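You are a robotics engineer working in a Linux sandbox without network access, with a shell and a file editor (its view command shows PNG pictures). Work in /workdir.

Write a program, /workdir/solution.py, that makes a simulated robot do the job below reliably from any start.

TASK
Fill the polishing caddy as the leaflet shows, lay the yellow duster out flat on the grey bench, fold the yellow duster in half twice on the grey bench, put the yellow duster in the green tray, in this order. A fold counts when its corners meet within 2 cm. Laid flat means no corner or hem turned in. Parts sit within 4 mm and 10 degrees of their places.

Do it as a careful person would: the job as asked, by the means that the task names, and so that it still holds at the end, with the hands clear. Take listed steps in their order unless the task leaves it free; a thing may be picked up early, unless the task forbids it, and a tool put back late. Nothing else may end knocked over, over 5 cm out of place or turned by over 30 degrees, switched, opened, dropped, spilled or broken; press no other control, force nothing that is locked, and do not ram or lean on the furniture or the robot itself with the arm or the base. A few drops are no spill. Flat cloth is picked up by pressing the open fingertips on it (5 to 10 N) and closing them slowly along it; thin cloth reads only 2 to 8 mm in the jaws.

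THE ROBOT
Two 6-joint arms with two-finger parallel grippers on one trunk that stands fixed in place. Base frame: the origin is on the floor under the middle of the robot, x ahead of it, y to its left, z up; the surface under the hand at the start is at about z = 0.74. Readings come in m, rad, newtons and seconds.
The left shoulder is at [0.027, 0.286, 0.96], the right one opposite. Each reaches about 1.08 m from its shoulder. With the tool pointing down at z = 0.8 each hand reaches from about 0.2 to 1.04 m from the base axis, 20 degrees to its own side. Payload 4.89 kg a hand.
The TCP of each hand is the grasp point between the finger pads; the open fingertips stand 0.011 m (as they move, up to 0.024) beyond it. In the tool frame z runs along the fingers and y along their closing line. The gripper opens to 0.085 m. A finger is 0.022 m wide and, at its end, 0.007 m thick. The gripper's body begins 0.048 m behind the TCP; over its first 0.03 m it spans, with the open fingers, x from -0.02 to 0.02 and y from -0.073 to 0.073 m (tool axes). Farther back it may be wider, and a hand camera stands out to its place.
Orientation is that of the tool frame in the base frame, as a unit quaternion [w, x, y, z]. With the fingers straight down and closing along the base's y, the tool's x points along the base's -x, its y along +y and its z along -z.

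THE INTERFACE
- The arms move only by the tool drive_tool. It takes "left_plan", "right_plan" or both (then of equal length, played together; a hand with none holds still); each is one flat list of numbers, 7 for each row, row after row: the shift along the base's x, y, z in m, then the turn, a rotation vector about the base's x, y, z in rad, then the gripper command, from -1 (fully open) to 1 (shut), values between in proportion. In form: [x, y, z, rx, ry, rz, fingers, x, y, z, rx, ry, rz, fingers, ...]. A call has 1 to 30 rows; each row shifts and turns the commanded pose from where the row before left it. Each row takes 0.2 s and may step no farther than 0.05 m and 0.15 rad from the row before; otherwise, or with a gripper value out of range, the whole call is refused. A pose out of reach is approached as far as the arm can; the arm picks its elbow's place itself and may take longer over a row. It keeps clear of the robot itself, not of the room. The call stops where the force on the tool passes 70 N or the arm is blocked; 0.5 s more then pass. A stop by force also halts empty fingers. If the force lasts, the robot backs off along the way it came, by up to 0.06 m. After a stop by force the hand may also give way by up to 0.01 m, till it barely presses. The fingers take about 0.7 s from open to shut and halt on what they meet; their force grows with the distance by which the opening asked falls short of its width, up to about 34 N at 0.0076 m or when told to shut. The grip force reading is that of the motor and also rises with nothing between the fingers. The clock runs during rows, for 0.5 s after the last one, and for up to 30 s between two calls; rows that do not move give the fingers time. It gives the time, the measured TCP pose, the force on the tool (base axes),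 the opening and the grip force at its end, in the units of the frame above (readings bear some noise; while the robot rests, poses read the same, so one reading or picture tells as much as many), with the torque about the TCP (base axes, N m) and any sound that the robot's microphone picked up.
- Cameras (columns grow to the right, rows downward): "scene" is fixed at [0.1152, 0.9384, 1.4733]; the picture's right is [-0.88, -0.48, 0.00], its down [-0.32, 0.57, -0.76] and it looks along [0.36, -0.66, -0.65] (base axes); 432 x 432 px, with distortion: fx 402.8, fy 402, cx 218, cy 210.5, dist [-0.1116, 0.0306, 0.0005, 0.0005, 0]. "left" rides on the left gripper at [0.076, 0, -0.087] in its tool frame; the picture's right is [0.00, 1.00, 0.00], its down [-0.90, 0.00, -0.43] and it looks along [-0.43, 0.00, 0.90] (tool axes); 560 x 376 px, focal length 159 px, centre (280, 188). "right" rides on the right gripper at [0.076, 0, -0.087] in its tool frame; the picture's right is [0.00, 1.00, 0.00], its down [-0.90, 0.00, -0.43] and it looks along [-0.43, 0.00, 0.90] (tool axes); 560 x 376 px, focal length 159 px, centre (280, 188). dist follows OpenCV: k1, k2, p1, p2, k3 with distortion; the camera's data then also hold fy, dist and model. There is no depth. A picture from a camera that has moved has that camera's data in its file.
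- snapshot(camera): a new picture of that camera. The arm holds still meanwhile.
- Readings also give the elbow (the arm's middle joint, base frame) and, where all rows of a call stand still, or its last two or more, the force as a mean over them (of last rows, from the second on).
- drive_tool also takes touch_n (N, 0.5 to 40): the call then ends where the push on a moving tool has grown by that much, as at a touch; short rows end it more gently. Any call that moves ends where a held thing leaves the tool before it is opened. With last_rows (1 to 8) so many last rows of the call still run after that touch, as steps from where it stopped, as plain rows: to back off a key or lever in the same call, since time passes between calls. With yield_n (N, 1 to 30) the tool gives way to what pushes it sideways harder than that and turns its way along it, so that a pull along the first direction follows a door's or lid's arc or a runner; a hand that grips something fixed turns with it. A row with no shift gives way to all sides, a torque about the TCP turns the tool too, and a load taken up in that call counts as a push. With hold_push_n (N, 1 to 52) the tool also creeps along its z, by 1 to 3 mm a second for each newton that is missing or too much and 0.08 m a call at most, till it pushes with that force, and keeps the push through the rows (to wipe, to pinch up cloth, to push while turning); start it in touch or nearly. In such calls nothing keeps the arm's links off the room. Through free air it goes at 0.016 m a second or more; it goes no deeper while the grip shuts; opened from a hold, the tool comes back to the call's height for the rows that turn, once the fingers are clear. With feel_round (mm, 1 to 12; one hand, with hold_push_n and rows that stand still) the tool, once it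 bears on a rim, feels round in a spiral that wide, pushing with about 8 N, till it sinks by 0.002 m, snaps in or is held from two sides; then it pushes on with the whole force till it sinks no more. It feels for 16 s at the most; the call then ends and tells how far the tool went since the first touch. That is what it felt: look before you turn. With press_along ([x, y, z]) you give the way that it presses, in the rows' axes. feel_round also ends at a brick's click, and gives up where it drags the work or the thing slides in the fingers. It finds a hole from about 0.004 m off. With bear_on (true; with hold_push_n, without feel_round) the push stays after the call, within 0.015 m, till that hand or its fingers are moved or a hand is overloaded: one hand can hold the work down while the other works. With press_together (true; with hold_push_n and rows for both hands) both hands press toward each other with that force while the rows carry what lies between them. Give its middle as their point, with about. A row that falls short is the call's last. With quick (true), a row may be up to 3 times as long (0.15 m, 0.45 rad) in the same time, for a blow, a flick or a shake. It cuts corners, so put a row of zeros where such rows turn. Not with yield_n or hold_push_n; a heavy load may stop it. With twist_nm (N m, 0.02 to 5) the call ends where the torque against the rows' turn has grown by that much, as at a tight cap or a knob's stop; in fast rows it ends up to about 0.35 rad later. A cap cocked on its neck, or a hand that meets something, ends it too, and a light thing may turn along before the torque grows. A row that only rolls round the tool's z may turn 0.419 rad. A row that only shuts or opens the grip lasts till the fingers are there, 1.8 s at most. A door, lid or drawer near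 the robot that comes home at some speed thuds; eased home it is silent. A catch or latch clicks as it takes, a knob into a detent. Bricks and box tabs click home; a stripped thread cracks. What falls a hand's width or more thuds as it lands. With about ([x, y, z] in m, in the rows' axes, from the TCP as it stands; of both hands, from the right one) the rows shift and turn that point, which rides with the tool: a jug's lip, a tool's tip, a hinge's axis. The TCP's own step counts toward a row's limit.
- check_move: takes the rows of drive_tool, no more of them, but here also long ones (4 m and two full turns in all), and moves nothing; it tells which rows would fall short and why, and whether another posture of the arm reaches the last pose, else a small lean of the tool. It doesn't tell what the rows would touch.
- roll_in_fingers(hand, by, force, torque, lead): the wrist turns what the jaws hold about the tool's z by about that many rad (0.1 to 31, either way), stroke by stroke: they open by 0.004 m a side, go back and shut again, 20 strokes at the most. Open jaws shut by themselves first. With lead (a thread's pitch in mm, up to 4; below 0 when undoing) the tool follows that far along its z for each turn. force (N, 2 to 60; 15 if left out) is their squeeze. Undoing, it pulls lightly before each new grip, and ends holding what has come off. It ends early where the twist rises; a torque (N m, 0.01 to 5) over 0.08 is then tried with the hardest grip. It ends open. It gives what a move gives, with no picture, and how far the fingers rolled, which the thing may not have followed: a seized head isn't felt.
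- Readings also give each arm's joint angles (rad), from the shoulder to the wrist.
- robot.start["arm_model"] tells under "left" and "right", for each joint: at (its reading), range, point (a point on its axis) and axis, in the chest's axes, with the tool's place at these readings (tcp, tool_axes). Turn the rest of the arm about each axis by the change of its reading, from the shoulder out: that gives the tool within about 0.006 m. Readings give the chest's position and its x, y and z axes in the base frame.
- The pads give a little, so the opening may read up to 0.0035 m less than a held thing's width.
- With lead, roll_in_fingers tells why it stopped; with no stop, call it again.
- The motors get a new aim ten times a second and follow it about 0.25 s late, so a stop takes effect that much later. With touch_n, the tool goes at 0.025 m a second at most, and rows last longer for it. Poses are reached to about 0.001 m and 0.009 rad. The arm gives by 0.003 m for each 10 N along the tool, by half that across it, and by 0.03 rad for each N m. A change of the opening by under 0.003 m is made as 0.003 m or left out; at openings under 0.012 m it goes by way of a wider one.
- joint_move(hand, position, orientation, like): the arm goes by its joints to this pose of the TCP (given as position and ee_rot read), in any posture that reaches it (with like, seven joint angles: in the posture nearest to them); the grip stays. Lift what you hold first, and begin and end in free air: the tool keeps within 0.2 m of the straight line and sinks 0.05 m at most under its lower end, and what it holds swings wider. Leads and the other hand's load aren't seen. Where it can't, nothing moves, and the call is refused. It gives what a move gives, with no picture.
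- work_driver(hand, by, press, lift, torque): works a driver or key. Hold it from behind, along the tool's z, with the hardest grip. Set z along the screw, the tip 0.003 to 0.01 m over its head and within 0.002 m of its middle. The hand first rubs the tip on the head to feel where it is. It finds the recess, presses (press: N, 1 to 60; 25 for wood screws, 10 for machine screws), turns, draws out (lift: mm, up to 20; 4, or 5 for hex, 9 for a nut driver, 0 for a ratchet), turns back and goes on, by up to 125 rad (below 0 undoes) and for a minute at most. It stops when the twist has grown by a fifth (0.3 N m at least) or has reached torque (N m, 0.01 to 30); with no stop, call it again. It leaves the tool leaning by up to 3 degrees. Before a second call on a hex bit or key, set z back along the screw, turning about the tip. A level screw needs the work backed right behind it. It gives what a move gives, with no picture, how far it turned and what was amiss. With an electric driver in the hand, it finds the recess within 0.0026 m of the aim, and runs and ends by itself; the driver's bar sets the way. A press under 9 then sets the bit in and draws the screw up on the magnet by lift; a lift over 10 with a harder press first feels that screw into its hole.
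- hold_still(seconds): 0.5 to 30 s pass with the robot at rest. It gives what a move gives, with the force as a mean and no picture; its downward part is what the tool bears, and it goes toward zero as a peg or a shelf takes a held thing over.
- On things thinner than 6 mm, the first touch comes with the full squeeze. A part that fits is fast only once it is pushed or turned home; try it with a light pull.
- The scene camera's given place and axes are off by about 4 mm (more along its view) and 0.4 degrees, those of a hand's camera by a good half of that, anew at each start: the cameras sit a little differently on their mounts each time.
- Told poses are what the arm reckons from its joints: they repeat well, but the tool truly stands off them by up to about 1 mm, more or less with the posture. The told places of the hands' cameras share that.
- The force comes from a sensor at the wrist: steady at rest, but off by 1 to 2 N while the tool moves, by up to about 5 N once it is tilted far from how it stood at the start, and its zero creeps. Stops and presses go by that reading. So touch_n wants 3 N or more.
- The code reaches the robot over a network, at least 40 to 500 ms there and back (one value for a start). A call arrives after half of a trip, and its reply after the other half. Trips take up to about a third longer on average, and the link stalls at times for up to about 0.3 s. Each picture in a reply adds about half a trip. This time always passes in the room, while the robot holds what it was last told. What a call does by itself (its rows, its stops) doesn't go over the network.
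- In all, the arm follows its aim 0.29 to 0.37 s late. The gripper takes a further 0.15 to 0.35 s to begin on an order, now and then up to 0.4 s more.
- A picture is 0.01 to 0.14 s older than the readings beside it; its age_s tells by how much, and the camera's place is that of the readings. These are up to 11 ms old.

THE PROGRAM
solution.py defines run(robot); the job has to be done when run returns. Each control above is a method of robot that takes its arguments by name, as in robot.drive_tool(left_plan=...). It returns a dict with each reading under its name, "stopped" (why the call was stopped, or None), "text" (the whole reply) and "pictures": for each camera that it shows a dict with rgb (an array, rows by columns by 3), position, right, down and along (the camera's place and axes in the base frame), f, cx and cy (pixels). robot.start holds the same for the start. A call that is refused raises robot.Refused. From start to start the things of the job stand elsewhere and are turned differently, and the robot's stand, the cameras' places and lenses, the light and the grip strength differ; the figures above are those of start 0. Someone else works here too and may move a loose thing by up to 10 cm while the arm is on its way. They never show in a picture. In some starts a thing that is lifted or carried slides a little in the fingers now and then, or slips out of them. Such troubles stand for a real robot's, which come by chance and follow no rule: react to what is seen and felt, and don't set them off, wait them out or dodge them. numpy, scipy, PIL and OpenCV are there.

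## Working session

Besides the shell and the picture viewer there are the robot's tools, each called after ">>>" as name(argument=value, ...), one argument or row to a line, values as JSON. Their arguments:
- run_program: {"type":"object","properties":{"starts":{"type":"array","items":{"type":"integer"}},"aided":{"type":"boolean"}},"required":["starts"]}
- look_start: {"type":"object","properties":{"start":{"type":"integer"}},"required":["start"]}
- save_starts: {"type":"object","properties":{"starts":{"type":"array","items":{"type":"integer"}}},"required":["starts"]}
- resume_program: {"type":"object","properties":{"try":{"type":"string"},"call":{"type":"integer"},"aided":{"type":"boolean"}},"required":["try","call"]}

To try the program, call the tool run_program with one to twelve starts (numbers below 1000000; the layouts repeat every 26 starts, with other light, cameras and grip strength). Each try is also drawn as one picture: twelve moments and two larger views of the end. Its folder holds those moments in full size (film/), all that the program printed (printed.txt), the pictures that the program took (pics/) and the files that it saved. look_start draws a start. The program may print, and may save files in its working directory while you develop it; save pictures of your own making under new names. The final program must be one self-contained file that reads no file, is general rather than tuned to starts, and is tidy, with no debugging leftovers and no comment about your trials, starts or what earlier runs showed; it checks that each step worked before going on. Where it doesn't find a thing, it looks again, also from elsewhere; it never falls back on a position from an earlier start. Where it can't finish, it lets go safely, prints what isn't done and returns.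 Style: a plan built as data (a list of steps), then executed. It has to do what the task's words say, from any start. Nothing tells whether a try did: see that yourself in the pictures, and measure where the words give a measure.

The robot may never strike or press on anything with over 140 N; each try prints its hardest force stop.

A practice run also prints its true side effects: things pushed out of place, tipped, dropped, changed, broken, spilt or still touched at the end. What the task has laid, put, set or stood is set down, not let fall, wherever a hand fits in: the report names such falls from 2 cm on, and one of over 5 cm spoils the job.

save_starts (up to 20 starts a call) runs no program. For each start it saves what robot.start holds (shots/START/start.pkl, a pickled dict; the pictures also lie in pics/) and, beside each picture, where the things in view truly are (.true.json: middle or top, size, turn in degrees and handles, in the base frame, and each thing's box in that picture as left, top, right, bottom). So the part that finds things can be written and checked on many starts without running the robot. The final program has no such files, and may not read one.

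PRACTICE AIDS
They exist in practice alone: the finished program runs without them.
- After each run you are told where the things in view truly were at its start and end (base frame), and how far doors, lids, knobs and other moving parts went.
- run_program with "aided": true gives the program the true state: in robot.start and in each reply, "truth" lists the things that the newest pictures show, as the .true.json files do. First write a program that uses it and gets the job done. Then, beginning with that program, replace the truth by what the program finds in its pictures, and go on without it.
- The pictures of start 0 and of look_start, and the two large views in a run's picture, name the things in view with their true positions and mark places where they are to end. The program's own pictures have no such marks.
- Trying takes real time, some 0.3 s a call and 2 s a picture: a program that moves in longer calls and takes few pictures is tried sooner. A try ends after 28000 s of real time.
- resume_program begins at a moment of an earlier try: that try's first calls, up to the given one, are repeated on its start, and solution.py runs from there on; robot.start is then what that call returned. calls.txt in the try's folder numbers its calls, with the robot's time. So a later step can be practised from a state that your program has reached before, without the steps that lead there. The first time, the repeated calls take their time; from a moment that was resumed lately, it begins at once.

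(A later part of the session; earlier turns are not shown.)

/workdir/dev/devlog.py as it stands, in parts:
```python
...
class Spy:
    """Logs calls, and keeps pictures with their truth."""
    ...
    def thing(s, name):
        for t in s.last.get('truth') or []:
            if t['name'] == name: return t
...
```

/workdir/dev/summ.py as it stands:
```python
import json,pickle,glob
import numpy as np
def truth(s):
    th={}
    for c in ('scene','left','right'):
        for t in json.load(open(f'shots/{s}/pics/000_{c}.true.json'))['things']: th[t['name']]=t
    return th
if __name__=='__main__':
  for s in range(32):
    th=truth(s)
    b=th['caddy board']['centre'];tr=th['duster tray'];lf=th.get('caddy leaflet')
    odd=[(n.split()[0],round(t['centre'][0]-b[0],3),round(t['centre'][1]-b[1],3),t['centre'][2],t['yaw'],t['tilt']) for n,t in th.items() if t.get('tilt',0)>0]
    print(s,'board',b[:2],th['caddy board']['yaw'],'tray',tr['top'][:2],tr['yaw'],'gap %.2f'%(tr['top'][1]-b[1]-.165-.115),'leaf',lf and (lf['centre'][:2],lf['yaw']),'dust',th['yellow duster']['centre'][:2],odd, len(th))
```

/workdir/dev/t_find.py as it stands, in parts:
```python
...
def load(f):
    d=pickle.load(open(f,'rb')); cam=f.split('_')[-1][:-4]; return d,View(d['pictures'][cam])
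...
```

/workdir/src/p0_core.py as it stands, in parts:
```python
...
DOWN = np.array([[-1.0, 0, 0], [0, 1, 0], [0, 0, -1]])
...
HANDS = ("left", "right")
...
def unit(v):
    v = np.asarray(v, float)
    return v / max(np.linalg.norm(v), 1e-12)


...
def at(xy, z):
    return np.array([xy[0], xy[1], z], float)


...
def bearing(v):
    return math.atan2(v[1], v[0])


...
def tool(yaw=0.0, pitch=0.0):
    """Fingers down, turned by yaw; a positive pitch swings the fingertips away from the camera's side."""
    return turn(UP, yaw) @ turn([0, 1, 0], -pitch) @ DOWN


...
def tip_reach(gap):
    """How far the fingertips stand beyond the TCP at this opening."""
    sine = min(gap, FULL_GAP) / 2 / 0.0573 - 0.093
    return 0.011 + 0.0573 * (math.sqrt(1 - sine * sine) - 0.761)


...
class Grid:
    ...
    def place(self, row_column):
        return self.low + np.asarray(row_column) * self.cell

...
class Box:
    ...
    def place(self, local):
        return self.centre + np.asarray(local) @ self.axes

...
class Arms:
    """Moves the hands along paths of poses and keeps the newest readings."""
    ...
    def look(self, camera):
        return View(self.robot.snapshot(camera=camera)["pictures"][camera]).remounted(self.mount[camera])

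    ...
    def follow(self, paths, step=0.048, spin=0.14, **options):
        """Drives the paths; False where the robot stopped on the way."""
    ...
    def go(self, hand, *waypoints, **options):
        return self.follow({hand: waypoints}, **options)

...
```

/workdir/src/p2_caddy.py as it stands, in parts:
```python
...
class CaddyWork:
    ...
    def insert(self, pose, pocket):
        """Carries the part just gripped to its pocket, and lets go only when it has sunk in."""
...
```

```bash
cd /workdir && cat > dev/summ2.py <<'E'
import sys; sys.path.insert(0,'dev')
from summ import *
for s in range(26):
    th=truth(s)
    b=np.array(th['caddy board']['centre']);tr=th['duster tray'];lf=th.get('caddy leaflet');d=th['yellow duster']
    y=np.radians(tr['yaw']); ext=0.115*(abs(np.cos(y))+abs(np.sin(y)))
    ts=[ (n,np.round(np.array(t['centre'][:2])-b[:2],2).tolist(),t['size'],t['yaw']) for n,t in th.items() if 'shirt' in n]
    print(s,b[:2],'tray',np.round(np.array(tr['top'][:2])-b[:2],2),int((tr['yaw']+45)%90-45),'gap %.3f'%(tr['top'][1]-b[1]-.14-ext),'leaf',lf and (np.round(np.array(lf['centre'][:2])-b[:2],2).tolist(),lf['yaw']),'dust',np.round(np.array(d['centre'][:2])-b[:2],2),'z',[c[2] for c in d['own_corners']],ts if s<3 else '')
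E
python dev/summ2.py; cat dev/mont.py dev/t_find.py; python -c "
import json
for t in json.load(open('shots/4/pics/000_scene.true.json'))['things']: print(t['name'],t.get('size'))"
```

```text
0 [ 0.605 -0.13 ] tray [-0.04  0.66] 14 gap 0.386 leaf None dust [0.04 0.34] z [0.741, 0.746, 0.742, 0.741] []
1 [ 0.655 -0.13 ] tray [-0.04  0.64] -11 gap 0.366 leaf ([0.24, 0.44], -93.0) dust [-0.01  0.33] z [0.741, 0.741, 0.758, 0.741] []
2 [ 0.605 -0.03 ] tray [-0.02  0.62] -14 gap 0.344 leaf None dust [0.03 0.31] z [0.741, 0.746, 0.793, 0.741] []
3 [ 0.605 -0.13 ] tray [0.01 0.66] 13 gap 0.377 leaf ([0.34, 0.3], -94.0) dust [-0.03  0.36] z [0.741, 0.741, 0.761, 0.741] 
4 [ 0.655 -0.13 ] tray [0.   0.57] -2 gap 0.308 leaf ([0.37, 0.29], -89.0) dust [0.03 0.34] z [0.741, 0.741, 0.795, 0.741] 
5 [ 0.605 -0.13 ] tray [0.02 0.6 ] 24 gap 0.307 leaf ([0.35, 0.23], -74.0) dust [0.05 0.36] z [0.748, 0.741, 0.791, 0.743] 
6 [ 0.605 -0.13 ] tray [0.01 0.65] -35 gap 0.347 leaf ([0.31, 0.36], -94.0) dust [-0.04  0.35] z [0.741, 0.741, 0.786, 0.741] 
7 [ 0.605 -0.13 ] tray [0.06 0.66] 17 gap 0.378 leaf ([0.32, 0.21], -88.0) dust [0.05 0.32] z [0.741, 0.741, 0.801, 0.741] 
8 [ 0.655 -0.08 ] tray [-0.02  0.68] -5 gap 0.413 leaf ([0.28, 0.38], -106.0) dust [0.03 0.38] z [0.741, 0.742, 0.798, 0.746] 
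9 [ 0.605 -0.08 ] tray [-0.04  0.55] 7 gap 0.280 leaf ([0.25, 0.4], -87.0) dust [0.02 0.36] z [0.741, 0.741, 0.795, 0.76] 
10 [ 0.655 -0.03 ] tray [-0.02  0.53] 5 gap 0.269 leaf ([0.28, 0.39], -105.0) dust [0.01 0.35] z [0.741, 0.741, 0.791, 0.757] 
11 [ 0.655 -0.23 ] tray [0.   0.69] -2 gap 0.435 leaf None dust [-0.01  0.33] z [0.744, 0.742, 0.789, 0.746] 
12 [ 0.655 -0.08 ] tray [-0.04  0.63] 1 gap 0.371 leaf ([0.36, 0.34], -90.0) dust [-0.07  0.37] z [0.741, 0.741, 0.798, 0.741] 
13 [ 0.655 -0.23 ] tray [0.06 0.69] 6 gap 0.420 leaf None dust [0.   0.33] z [0.741, 0.741, 0.786, 0.741] 
14 [ 0.605 -0.13 ] tray [-0.03  0.55] -5 gap 0.285 leaf ([0.32, 0.36], -79.0) dust [-0.    0.32] z [0.741, 0.745, 0.802, 0.741] 
15 [ 0.655 -0.23 ] tray [0.03 0.58] -7 gap 0.312 leaf ([0.32, 0.24], -94.0) dust [0.03 0.31] z [0.741, 0.741, 0.741, 0.741] 
16 [ 0.605 -0.03 ] tray [0.   0.55] -2 gap 0.295 leaf ([0.29, 0.42], -103.0) dust [0.04 0.33] z [0.741, 0.747, 0.788, 0.741] 
17 [ 0.605 -0.13 ] tray [-0.07  0.59] -5 gap 0.324 leaf ([0.25, 0.4], -96.0) dust [0.01 0.36] z [0.741, 0.746, 0.741, 0.741] 
18 [ 0.605 -0.13 ] tray [-0.03  0.56] 3 gap 0.297 leaf ([0.33, 0.25], -79.0) dust [-0.03  0.37] z [0.741, 0.741, 0.802, 0.752] 
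19 [ 0.655 -0.13 ] tray [-0.02  0.61] 15 gap 0.330 leaf None dust [0.02 0.34] z [0.741, 0.747, 0.787, 0.741] 
20 [ 0.655 -0.03 ] tray [-0.02  0.63] 15 gap 0.352 leaf ([0.3, 0.38], -98.0) dust [0.04 0.37] z [0.741, 0.742, 0.799, 0.741] 
21 [ 0.605 -0.13 ] tray [-0.03  0.6 ] -34 gap 0.298 leaf None dust [0.05 0.36] z [0.741, 0.741, 0.797, 0.745] 
22 [ 0.655 -0.18 ] tray [0.02 0.59] 23 gap 0.297 leaf None dust [0.02 0.38] z [0.741, 0.742, 0.741, 0.752] 
23 [ 0.605 -0.13 ] tray [0.  0.6] -39 gap 0.294 leaf ([0.31, 0.31], -94.0) dust [0.03 0.36] z [0.744, 0.741, 0.774, 0.741] 
24 [ 0.605 -0.13 ] tray [-0.05  0.68] 0 gap 0.422 leaf ([0.25, 0.42], -87.0) dust [-0.07  0.3 ] z [0.741, 0.741, 0.788, 0.741] 
25 [ 0.605 -0.23 ] tray [0.03 0.55] 31 gap 0.248 leaf None dust [-0.05  0.32] z [0.741, 0.741, 0.741, 0.741] 
import sys,cv2,numpy as np
def mont(files,out,cols=3,scale=1.0,labels=None):
    ims=[cv2.imread(f) if isinstance(f,str) else f for f in files]
    if scale!=1: ims=[cv2.resize(i,None,fx=scale,fy=scale,interpolation=cv2.INTER_CUBIC if scale>1 else cv2.INTER_AREA) for i in ims]
    h=max(i.shape[0] for i in ims);w=max(i.shape[1] for i in ims)
    rows=(len(ims)+cols-1)//cols
    M=np.zeros((rows*h,cols*w,3),np.uint8)
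    for k,i in enumerate(ims):
        r,c=divmod(k,cols); M[r*h:r*h+i.shape[0],c*w:c*w+i.shape[1]]=i
        if labels: cv2.putText(M,str(labels[k]),(c*w+4,r*h+16),0,0.55,(0,255,255),2)
    cv2.imwrite(out,M)
if __name__=='__main__':
    fs=sys.argv[4:]
    mont(fs,sys.argv[1],int(sys.argv[2]),float(sys.argv[3]),[f.split('/')[-1][:-4] for f in fs])
import sys,time,pickle,glob; sys.path.insert(0,'/workdir/dev')
exec(open('/workdir/src/p0_core.py').read()+open('/workdir/src/p1_sight.py').read())
from mont import mont
TN={TIN:'green wax tin',WOOL:'steel wool roll',CREAM:'cream touch-up pot',RED:'red touch-up pot',BRUSH:'round dusting brush',OIL:'orange oil bottle',POLISH:'blue polish bottle'}
def load(f):
    d=pickle.load(open(f,'rb')); cam=f.split('_')[-1][:-4]; return d,View(d['pictures'][cam])
def T(d): return {t['name']:t for t in d['truth']}
if __name__=='__main__':
  for s in map(int,sys.argv[1:]):
    D=[load(f'runs/024_start{s}/snap{k:03d}_right.pkl') for k in (1,2,3)]; th=T(D[0][0]); V=[v for d,v in D]
    L=Layout(); t0=time.time(); print(s,L.find_board(V[0]),L.find_caddy(V[0]),((L.board.centre-th['caddy board']['centre'][:2])*1000).round(),round(L.board.yaw,3),((L.caddy.centre-th['polishing caddy']['centre'][:2])*1000).round(),round(L.caddy.yaw,3))
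    got=[]
    for p in PLAINEST_FIRST:
        q=L.search(p,V,got); got.append(q); t=th[TN[p]]
        print(f'   {p.name:14s}',((q.centre-t['centre'])*1000).round(),'tilt',round(math.degrees(math.acos(q.axis[2]))),t['tilt'],'fit %.2f'%q.fit,q.axis.round(2) if t['tilt'] else '')
    print('   t %.1f'%(time.time()-t0))
green wax tin [0.052, 0.052, 0.036]
steel wool roll [0.042, 0.042, 0.048]
red touch-up pot [0.032, 0.032, 0.041]
cream touch-up pot [0.032, 0.032, 0.041]
blue polish bottle [0.038, 0.038, 0.097]
orange oil bottle [0.028, 0.028, 0.092]
round dusting brush [0.021, 0.021, 0.104]
yellow duster None
grey bench [1.49, 0.79]
duster tray [0.224, 0.224]
polishing caddy [0.232, 0.128, 0.024]
green tray [0.23, 0.23, 0.022]
caddy board [0.28, 0.33, 0.023]
caddy leaflet [0.42, 0.193, 0.265]
```

View /workdir/runs/027_start4/film.png

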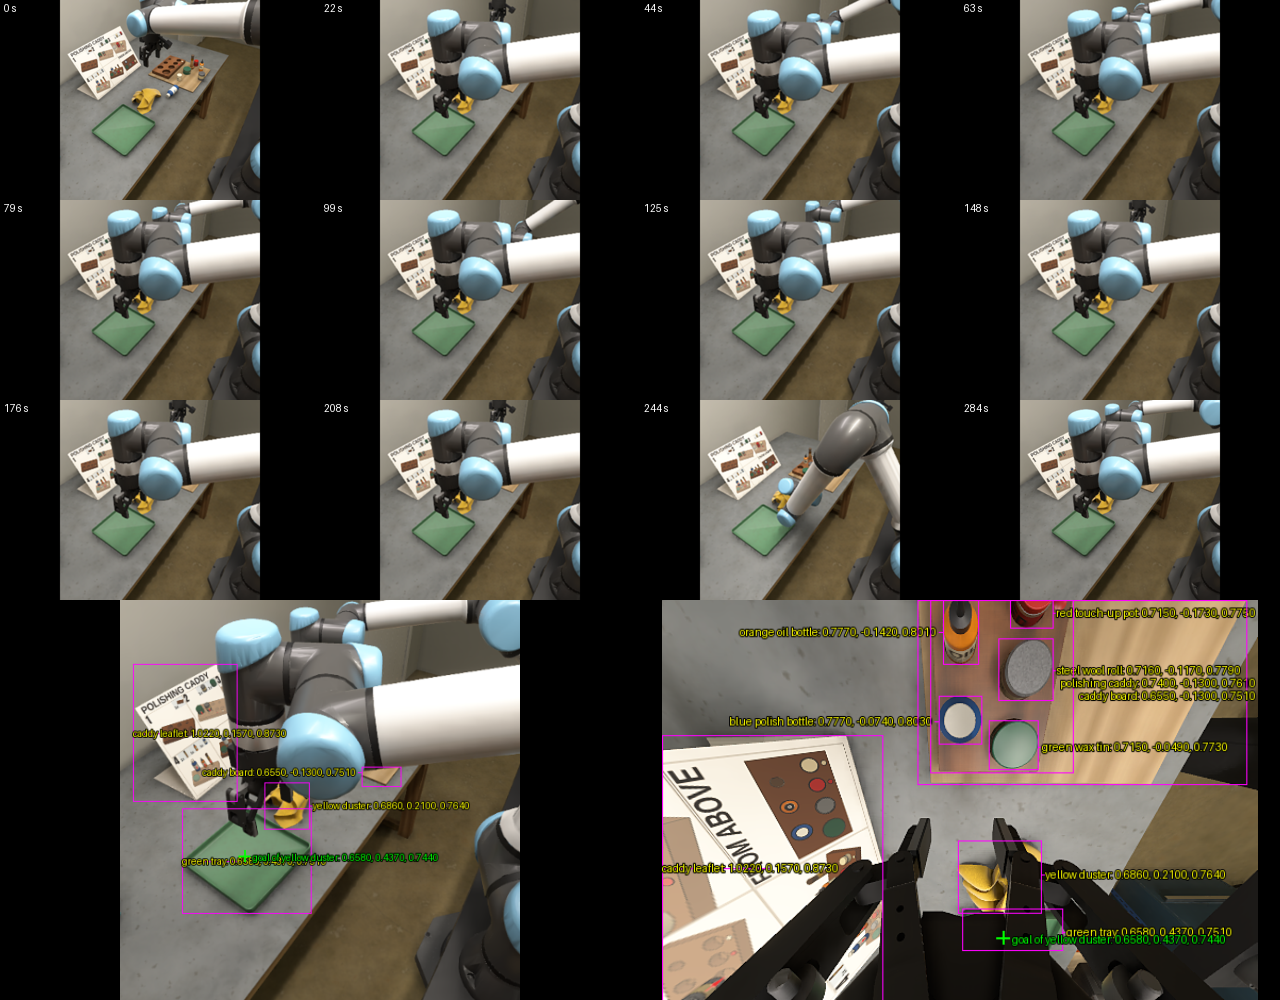

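```bash
cd /workdir && cat > dev/cl2.py <<'E'
import os
RUN=int(os.path.basename(os.getcwd())[:3]) if os.path.basename(os.getcwd())[:3].isdigit() else 0
def own(robot): return np.array(robot.thing('yellow duster')['own_corners'])
def resumed(robot):
    a=Arms.__new__(Arms); a.robot=robot; a.state=robot.hold_still(seconds=0.5); a.asked={h:(0.0 if a.gap(h)<0.012 else a.gap(h)) for h in HANDS}; a.mount={h:np.zeros(6) for h in HANDS}; return a
def must(ok):
    if not ok: raise RuntimeError('stopped')
def spread_of(o): return round(1000*max(np.linalg.norm(p-q) for p in o for q in o))
def mm(x): return (np.array(x)*1000).round().astype(int).tolist()
def pinchV(a,spots,gap,push,rows=2):
    must(a.follow({h:[(at(q,0.82),R,gap),(at(q,0.754+tip_reach(gap)),)] for h,(q,R) in spots.items()}))
    a.follow({h:[(at(q,0.745),)] for h,(q,R) in spots.items()},touch_n=4)
    a.follow({h:[(None,),(None,),(None,)] for h in spots},hold_push_n=push)
    tq=[a.state[h+'_torque'] for h in spots]
    a.follow({h:[(None,)]+[(None,None,gap*(1-(k+1)/rows)) for k in range(rows)]+[(None,)] for h in spots},hold_push_n=push)
    return tq
E
cat > dev/exp14.py <<'E'
def run(robot):
    robot=Spy(robot); a=resumed(robot); a.look('left'); o0=own(robot)
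    gap,push,rows=[(0.075,7,2),(0.085,7,6),(0.065,10,4),(0.075,12,2)][RUN%4]
    far=o0.mean(0)[:2]; L=o0[o0[:,1]>far[1]].mean(0)[:2]; Rr=o0[o0[:,1]<far[1]].mean(0)[:2]; d=unit(L-Rr); n=np.array([d[1],-d[0]])
    c=far-n*0.08; R=tool(bearing(n)); h='left'
    print(gap,push,rows,'torque',pinchV(a,{h:(c,R)},gap,push,rows))
    a.look('left'); e=own(robot)-o0; print('pinched dy',mm(e[:,1]),'dx',mm(e[:,0]),a.gap(h))
    must(a.go(h,(at(c,0.84),),(at(c-d*0.03,0.90),),(at(c-d*0.10,0.915),),(None,),(None,),step=0.03)); a.look('scene'); o=own(robot)
    print('hang',mm(a.place(h)-o),a.gap(h))
    must(a.go(h,(at(c-d*0.09,0.89),),(at(c+d*0.0,0.81),),(at(c+d*0.06,0.785),),(at(c+d*0.09,0.778),),step=0.03)); a.look('scene')
    print('laid',spread_of(own(robot)))
    a.go(h,(None,None,0.03),(None,),(a.place(h)+at(d*0.0,0.06),))
    a.go(h,(at(c-[0.076,0]*np.array(-1),0.98),DOWN,0.085)); a.look(h); o=own(robot); print('end',spread_of(o),mm(o-o.mean(0)))
E
cat > dev/mk.sh <<'E'
#!/bin/bash
cd /workdir; cat src/p0_core.py src/p1_sight.py src/p2_caddy.py $(ls src/p3_*.py 2>/dev/null) dev/devlog.py dev/cl2.py dev/$1.py > solution.py && python -c "import solution"
E
chmod +x dev/mk.sh; dev/mk.sh exp14
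```

```text
(no output)
```

>>> resume_program(
  try="017_start1",
  call=91,
  aided=true,
)

```text
start 1: the program crashed; ended at 215 s after 9 calls; force stops 0; side effects: duster is still touched; picture: runs/028_start1/film.png
truly, at the start (base frame, m): green wax tin middle [0.544, -0.029, 0.767], turned 176.0 degrees; steel wool roll middle [0.498, -0.155, 0.773], turned 41.0 degrees; red touch-up pot middle [0.495, -0.223, 0.769], turned 45.0 degrees; cream touch-up pot middle [0.56, -0.245, 0.769], turned 127.0 degrees; blue polish bottle middle [0.61, -0.05, 0.797], turned -90.0 degrees; orange oil bottle middle [0.581, -0.167, 0.795], turned -157.0 degrees; round dusting brush middle [0.61, -0.21, 0.801], turned -90.0 degrees; yellow duster middle [0.641, 0.199, 0.758], its own corners [[0.705, 0.241, 0.741], [0.737, 0.153, 0.741], [0.605, 0.224, 0.758], [0.604, 0.304, 0.741]], 26% lying open; grey bench top [0.845, 0.2, 0.74], turned -90.0 degrees; duster tray top [0.616, 0.511, 0.744], turned -101.0 degrees; polishing caddy middle [0.74, -0.13, 0.761], turned -90.0 degrees; caddy board middle [0.655, -0.13, 0.751], turned -90.0 degrees; green tray middle [0.616, 0.511, 0.751], turned -101.0 degrees; caddy leaflet middle [0.89, 0.311, 0.873], turned -93.0 degrees
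truly, at the end (base frame, m): green wax tin middle [0.544, -0.029, 0.767], turned 176.0 degrees; steel wool roll middle [0.498, -0.155, 0.773], turned 41.0 degrees; red touch-up pot middle [0.495, -0.223, 0.769], turned 45.0 degrees; cream touch-up pot middle [0.56, -0.245, 0.769], turned 127.0 degrees; blue polish bottle middle [0.61, -0.05, 0.797], turned -90.0 degrees; orange oil bottle middle [0.581, -0.167, 0.795], turned -157.0 degrees; round dusting brush middle [0.61, -0.21, 0.801], turned -90.0 degrees; yellow duster middle [0.56, 0.101, 0.832], its own corners [[0.63, 0.098, 0.761], [0.595, 0.063, 0.756], [0.609, 0.085, 0.741], [0.63, 0.097, 0.759]], 8% lying open; duster tray top [0.616, 0.511, 0.744], turned -101.0 degrees; caddy board middle [0.655, -0.13, 0.751], turned -90.0 degrees; polishing caddy middle [0.74, -0.13, 0.761], turned -90.0 degrees; caddy leaflet middle [0.89, 0.311, 0.873], turned -93.0 degrees; green tray middle [0.616, 0.511, 0.751], turned -101.0 degrees
0.075 7 2 torque [[-0.03, 0.05, 0.01]]
pinched dy [-33, 30, 25, -31] dx [0, -4, -2, 1] 0.0035
Traceback (most recent call last):
  File "solution.py", line 903, in run
    must(a.go(h,(at(c,0.84),),(at(c-d*0.03,0.90),),(at(c-d*0.10,0.915),),(None,),(None,),step=0.03)); a.look('scene'); o=own(robot)
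                                                                                                      ~~~~~~^^^^^^^^^
  File "solution.py", line 249, in look
    return View(self.robot.snapshot(camera=camera)["pictures"][camera]).remounted(self.mount[camera])
                                                                                  ~~~~~~~~~~^^^^^^^^
KeyError: 'scene'
```

```bash
cd /workdir && sed -i "s/a.look('scene')/robot.snapshot(camera='scene')/g" dev/exp14.py && dev/mk.sh exp14
```

```text
(no output)
```

>>> resume_program(
  try="017_start1",
  call=91,
  aided=true,
)

```text
start 1: the program ran to its end; ended at 221 s after 14 calls; force stops 0; side effects: none; picture: runs/029_start1/film.png
truly, at the start (base frame, m): green wax tin middle [0.544, -0.029, 0.767], turned 176.0 degrees; steel wool roll middle [0.498, -0.155, 0.773], turned 41.0 degrees; red touch-up pot middle [0.495, -0.223, 0.769], turned 45.0 degrees; cream touch-up pot middle [0.56, -0.245, 0.769], turned 127.0 degrees; blue polish bottle middle [0.61, -0.05, 0.797], turned -90.0 degrees; orange oil bottle middle [0.581, -0.167, 0.795], turned -157.0 degrees; round dusting brush middle [0.61, -0.21, 0.801], turned -90.0 degrees; yellow duster middle [0.641, 0.199, 0.758], its own corners [[0.705, 0.241, 0.741], [0.737, 0.153, 0.741], [0.605, 0.224, 0.758], [0.604, 0.304, 0.741]], 26% lying open; grey bench top [0.845, 0.2, 0.74], turned -90.0 degrees; duster tray top [0.616, 0.511, 0.744], turned -101.0 degrees; polishing caddy middle [0.74, -0.13, 0.761], turned -90.0 degrees; caddy board middle [0.655, -0.13, 0.751], turned -90.0 degrees; green tray middle [0.616, 0.511, 0.751], turned -101.0 degrees; caddy leaflet middle [0.89, 0.311, 0.873], turned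 -93.0 degrees
truly, at the end (base frame, m): green wax tin middle [0.544, -0.029, 0.767], turned 176.0 degrees; steel wool roll middle [0.498, -0.155, 0.773], turned 41.0 degrees; red touch-up pot middle [0.495, -0.223, 0.769], turned 45.0 degrees; cream touch-up pot middle [0.56, -0.245, 0.769], turned 127.0 degrees; blue polish bottle middle [0.61, -0.05, 0.797], turned -90.0 degrees; orange oil bottle middle [0.581, -0.167, 0.795], turned -157.0 degrees; round dusting brush middle [0.61, -0.21, 0.801], turned -90.0 degrees; yellow duster middle [0.563, 0.246, 0.744], its own corners [[0.643, 0.183, 0.742], [0.634, 0.164, 0.742], [0.633, 0.166, 0.741], [0.636, 0.172, 0.741]], 26% lying open; duster tray top [0.616, 0.511, 0.744], turned -101.0 degrees; caddy board middle [0.655, -0.13, 0.751], turned -90.0 degrees; polishing caddy middle [0.74, -0.13, 0.761], turned -90.0 degrees; caddy leaflet middle [0.89, 0.311, 0.873], turned -93.0 degrees; green tray middle [0.616, 0.511, 0.751], turned -101.0 degrees
0.085 7 6 torque [[-0.03, 0.08, 0.0]]
pinched dy [-32, 32, 33, -31] dx [0, -2, -2, 0] 0.0039
hang [[-81, -2, 150], [-61, 35, 153], [-61, 29, 155], [-74, -5, 154]] 0.0039
laid 21
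end 21 [[6, 12, 0], [-3, -7, 0], [-4, -5, -1], [-1, 1, -1]]
```

```bash
cd /workdir && ls runs/029_start1/pics; python dev/mont.py view/a.png 2 1.2 $(ls runs/029_start1/pics/*.png | tail -4); cat runs/029_start1/log.txt | cut -c1-250
```

```text
124_left.json
124_left.png
130_left.json
130_left.png
132_scene.json
132_scene.png
134_scene.json
134_scene.png
137_left.json
137_left.png
#1 t=197.6 real=1 hold_still {'seconds': 0.5} 
#2 t= real=3 snapshot {'camera': 'left'}  snap001 open=0.51 top=0.751 own=[[0.637, 0.363, 0.742], [0.639, 0.045, 0.742], [0.635, 0.044, 0.741], [0.635, 0.361, 0.741]]
#3 t=200.2 real=6 drive_tool {'left_plan': 7} left:p=[0.5567, 0.2027, 0.7652] F=[-0.1, 0.0, 0.1] gap=0.085 gf=0.1
#4 t=201.9 real=11 drive_tool {'left_plan': 1, 'touch_n': 4} left:p=[0.5572, 0.2031, 0.7528] F=[0.3, -0.6, 2.1] gap=0.085 gf=0.3 STOP stopped in row 1 (left hand): the force on the tool changed by as much as was asked; the commanded pose now li
#5 t=203.4 real=16 drive_tool {'left_plan': 3, 'hold_push_n': 7} left:p=[0.5573, 0.203, 0.7525] F=[-0.9, 0.4, 7.6] gap=0.0854 gf=0.2
#6 t=208.7 real=45 drive_tool {'left_plan': 8, 'hold_push_n': 7} left:p=[0.5574, 0.2032, 0.7658] F=[-0.7, 0.3, 8.1] gap=0.0039 gf=29.7
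#7 t= real=48 snapshot {'camera': 'left'}  snap002 open=0.4 top=0.779 own=[[0.637, 0.331, 0.742], [0.637, 0.077, 0.742], [0.633, 0.077, 0.741], [0.635, 0.33, 0.741]]
#8 t=212.1 real=67 drive_tool {'left_plan': 11} left:p=[0.5566, 0.1029, 0.9118] F=[0.0, 0.5, -0.9] gap=0.0039 gf=30.1
#9 t= real=69 snapshot {'camera': 'scene'}  snap003 open=0.07 top=0.919 own=[[0.638, 0.105, 0.762], [0.618, 0.068, 0.759], [0.618, 0.074, 0.757], [0.631, 0.108, 0.758]]
#10 t=215.5 real=88 drive_tool {'left_plan': 11} left:p=[0.5553, 0.2931, 0.7783] F=[0.3, -0.3, 0.2] gap=0.0039 gf=29.8
#11 t= real=90 snapshot {'camera': 'scene'}  snap004 open=0.22 top=0.785 own=[[0.643, 0.183, 0.742], [0.633, 0.164, 0.742], [0.633, 0.166, 0.741], [0.636, 0.173, 0.741]]
#12 t=217.9 real=101 drive_tool {'left_plan': 4} left:p=[0.555, 0.2929, 0.8388] F=[0.3, 0.6, -0.3] gap=0.03 gf=0.1
#13 t=220.3 real=104 drive_tool {'left_plan': 4} left:p=[0.6326, 0.203, 0.9796] F=[0.0, 0.6, -0.4] gap=0.085 gf=0.1
#14 t= real=105 snapshot {'camera': 'left'}  snap005 open=0.26 top=0.758 own=[[0.643, 0.183, 0.742], [0.634, 0.164, 0.742], [0.633, 0.166, 0.741], [0.636, 0.172, 0.741]]
```

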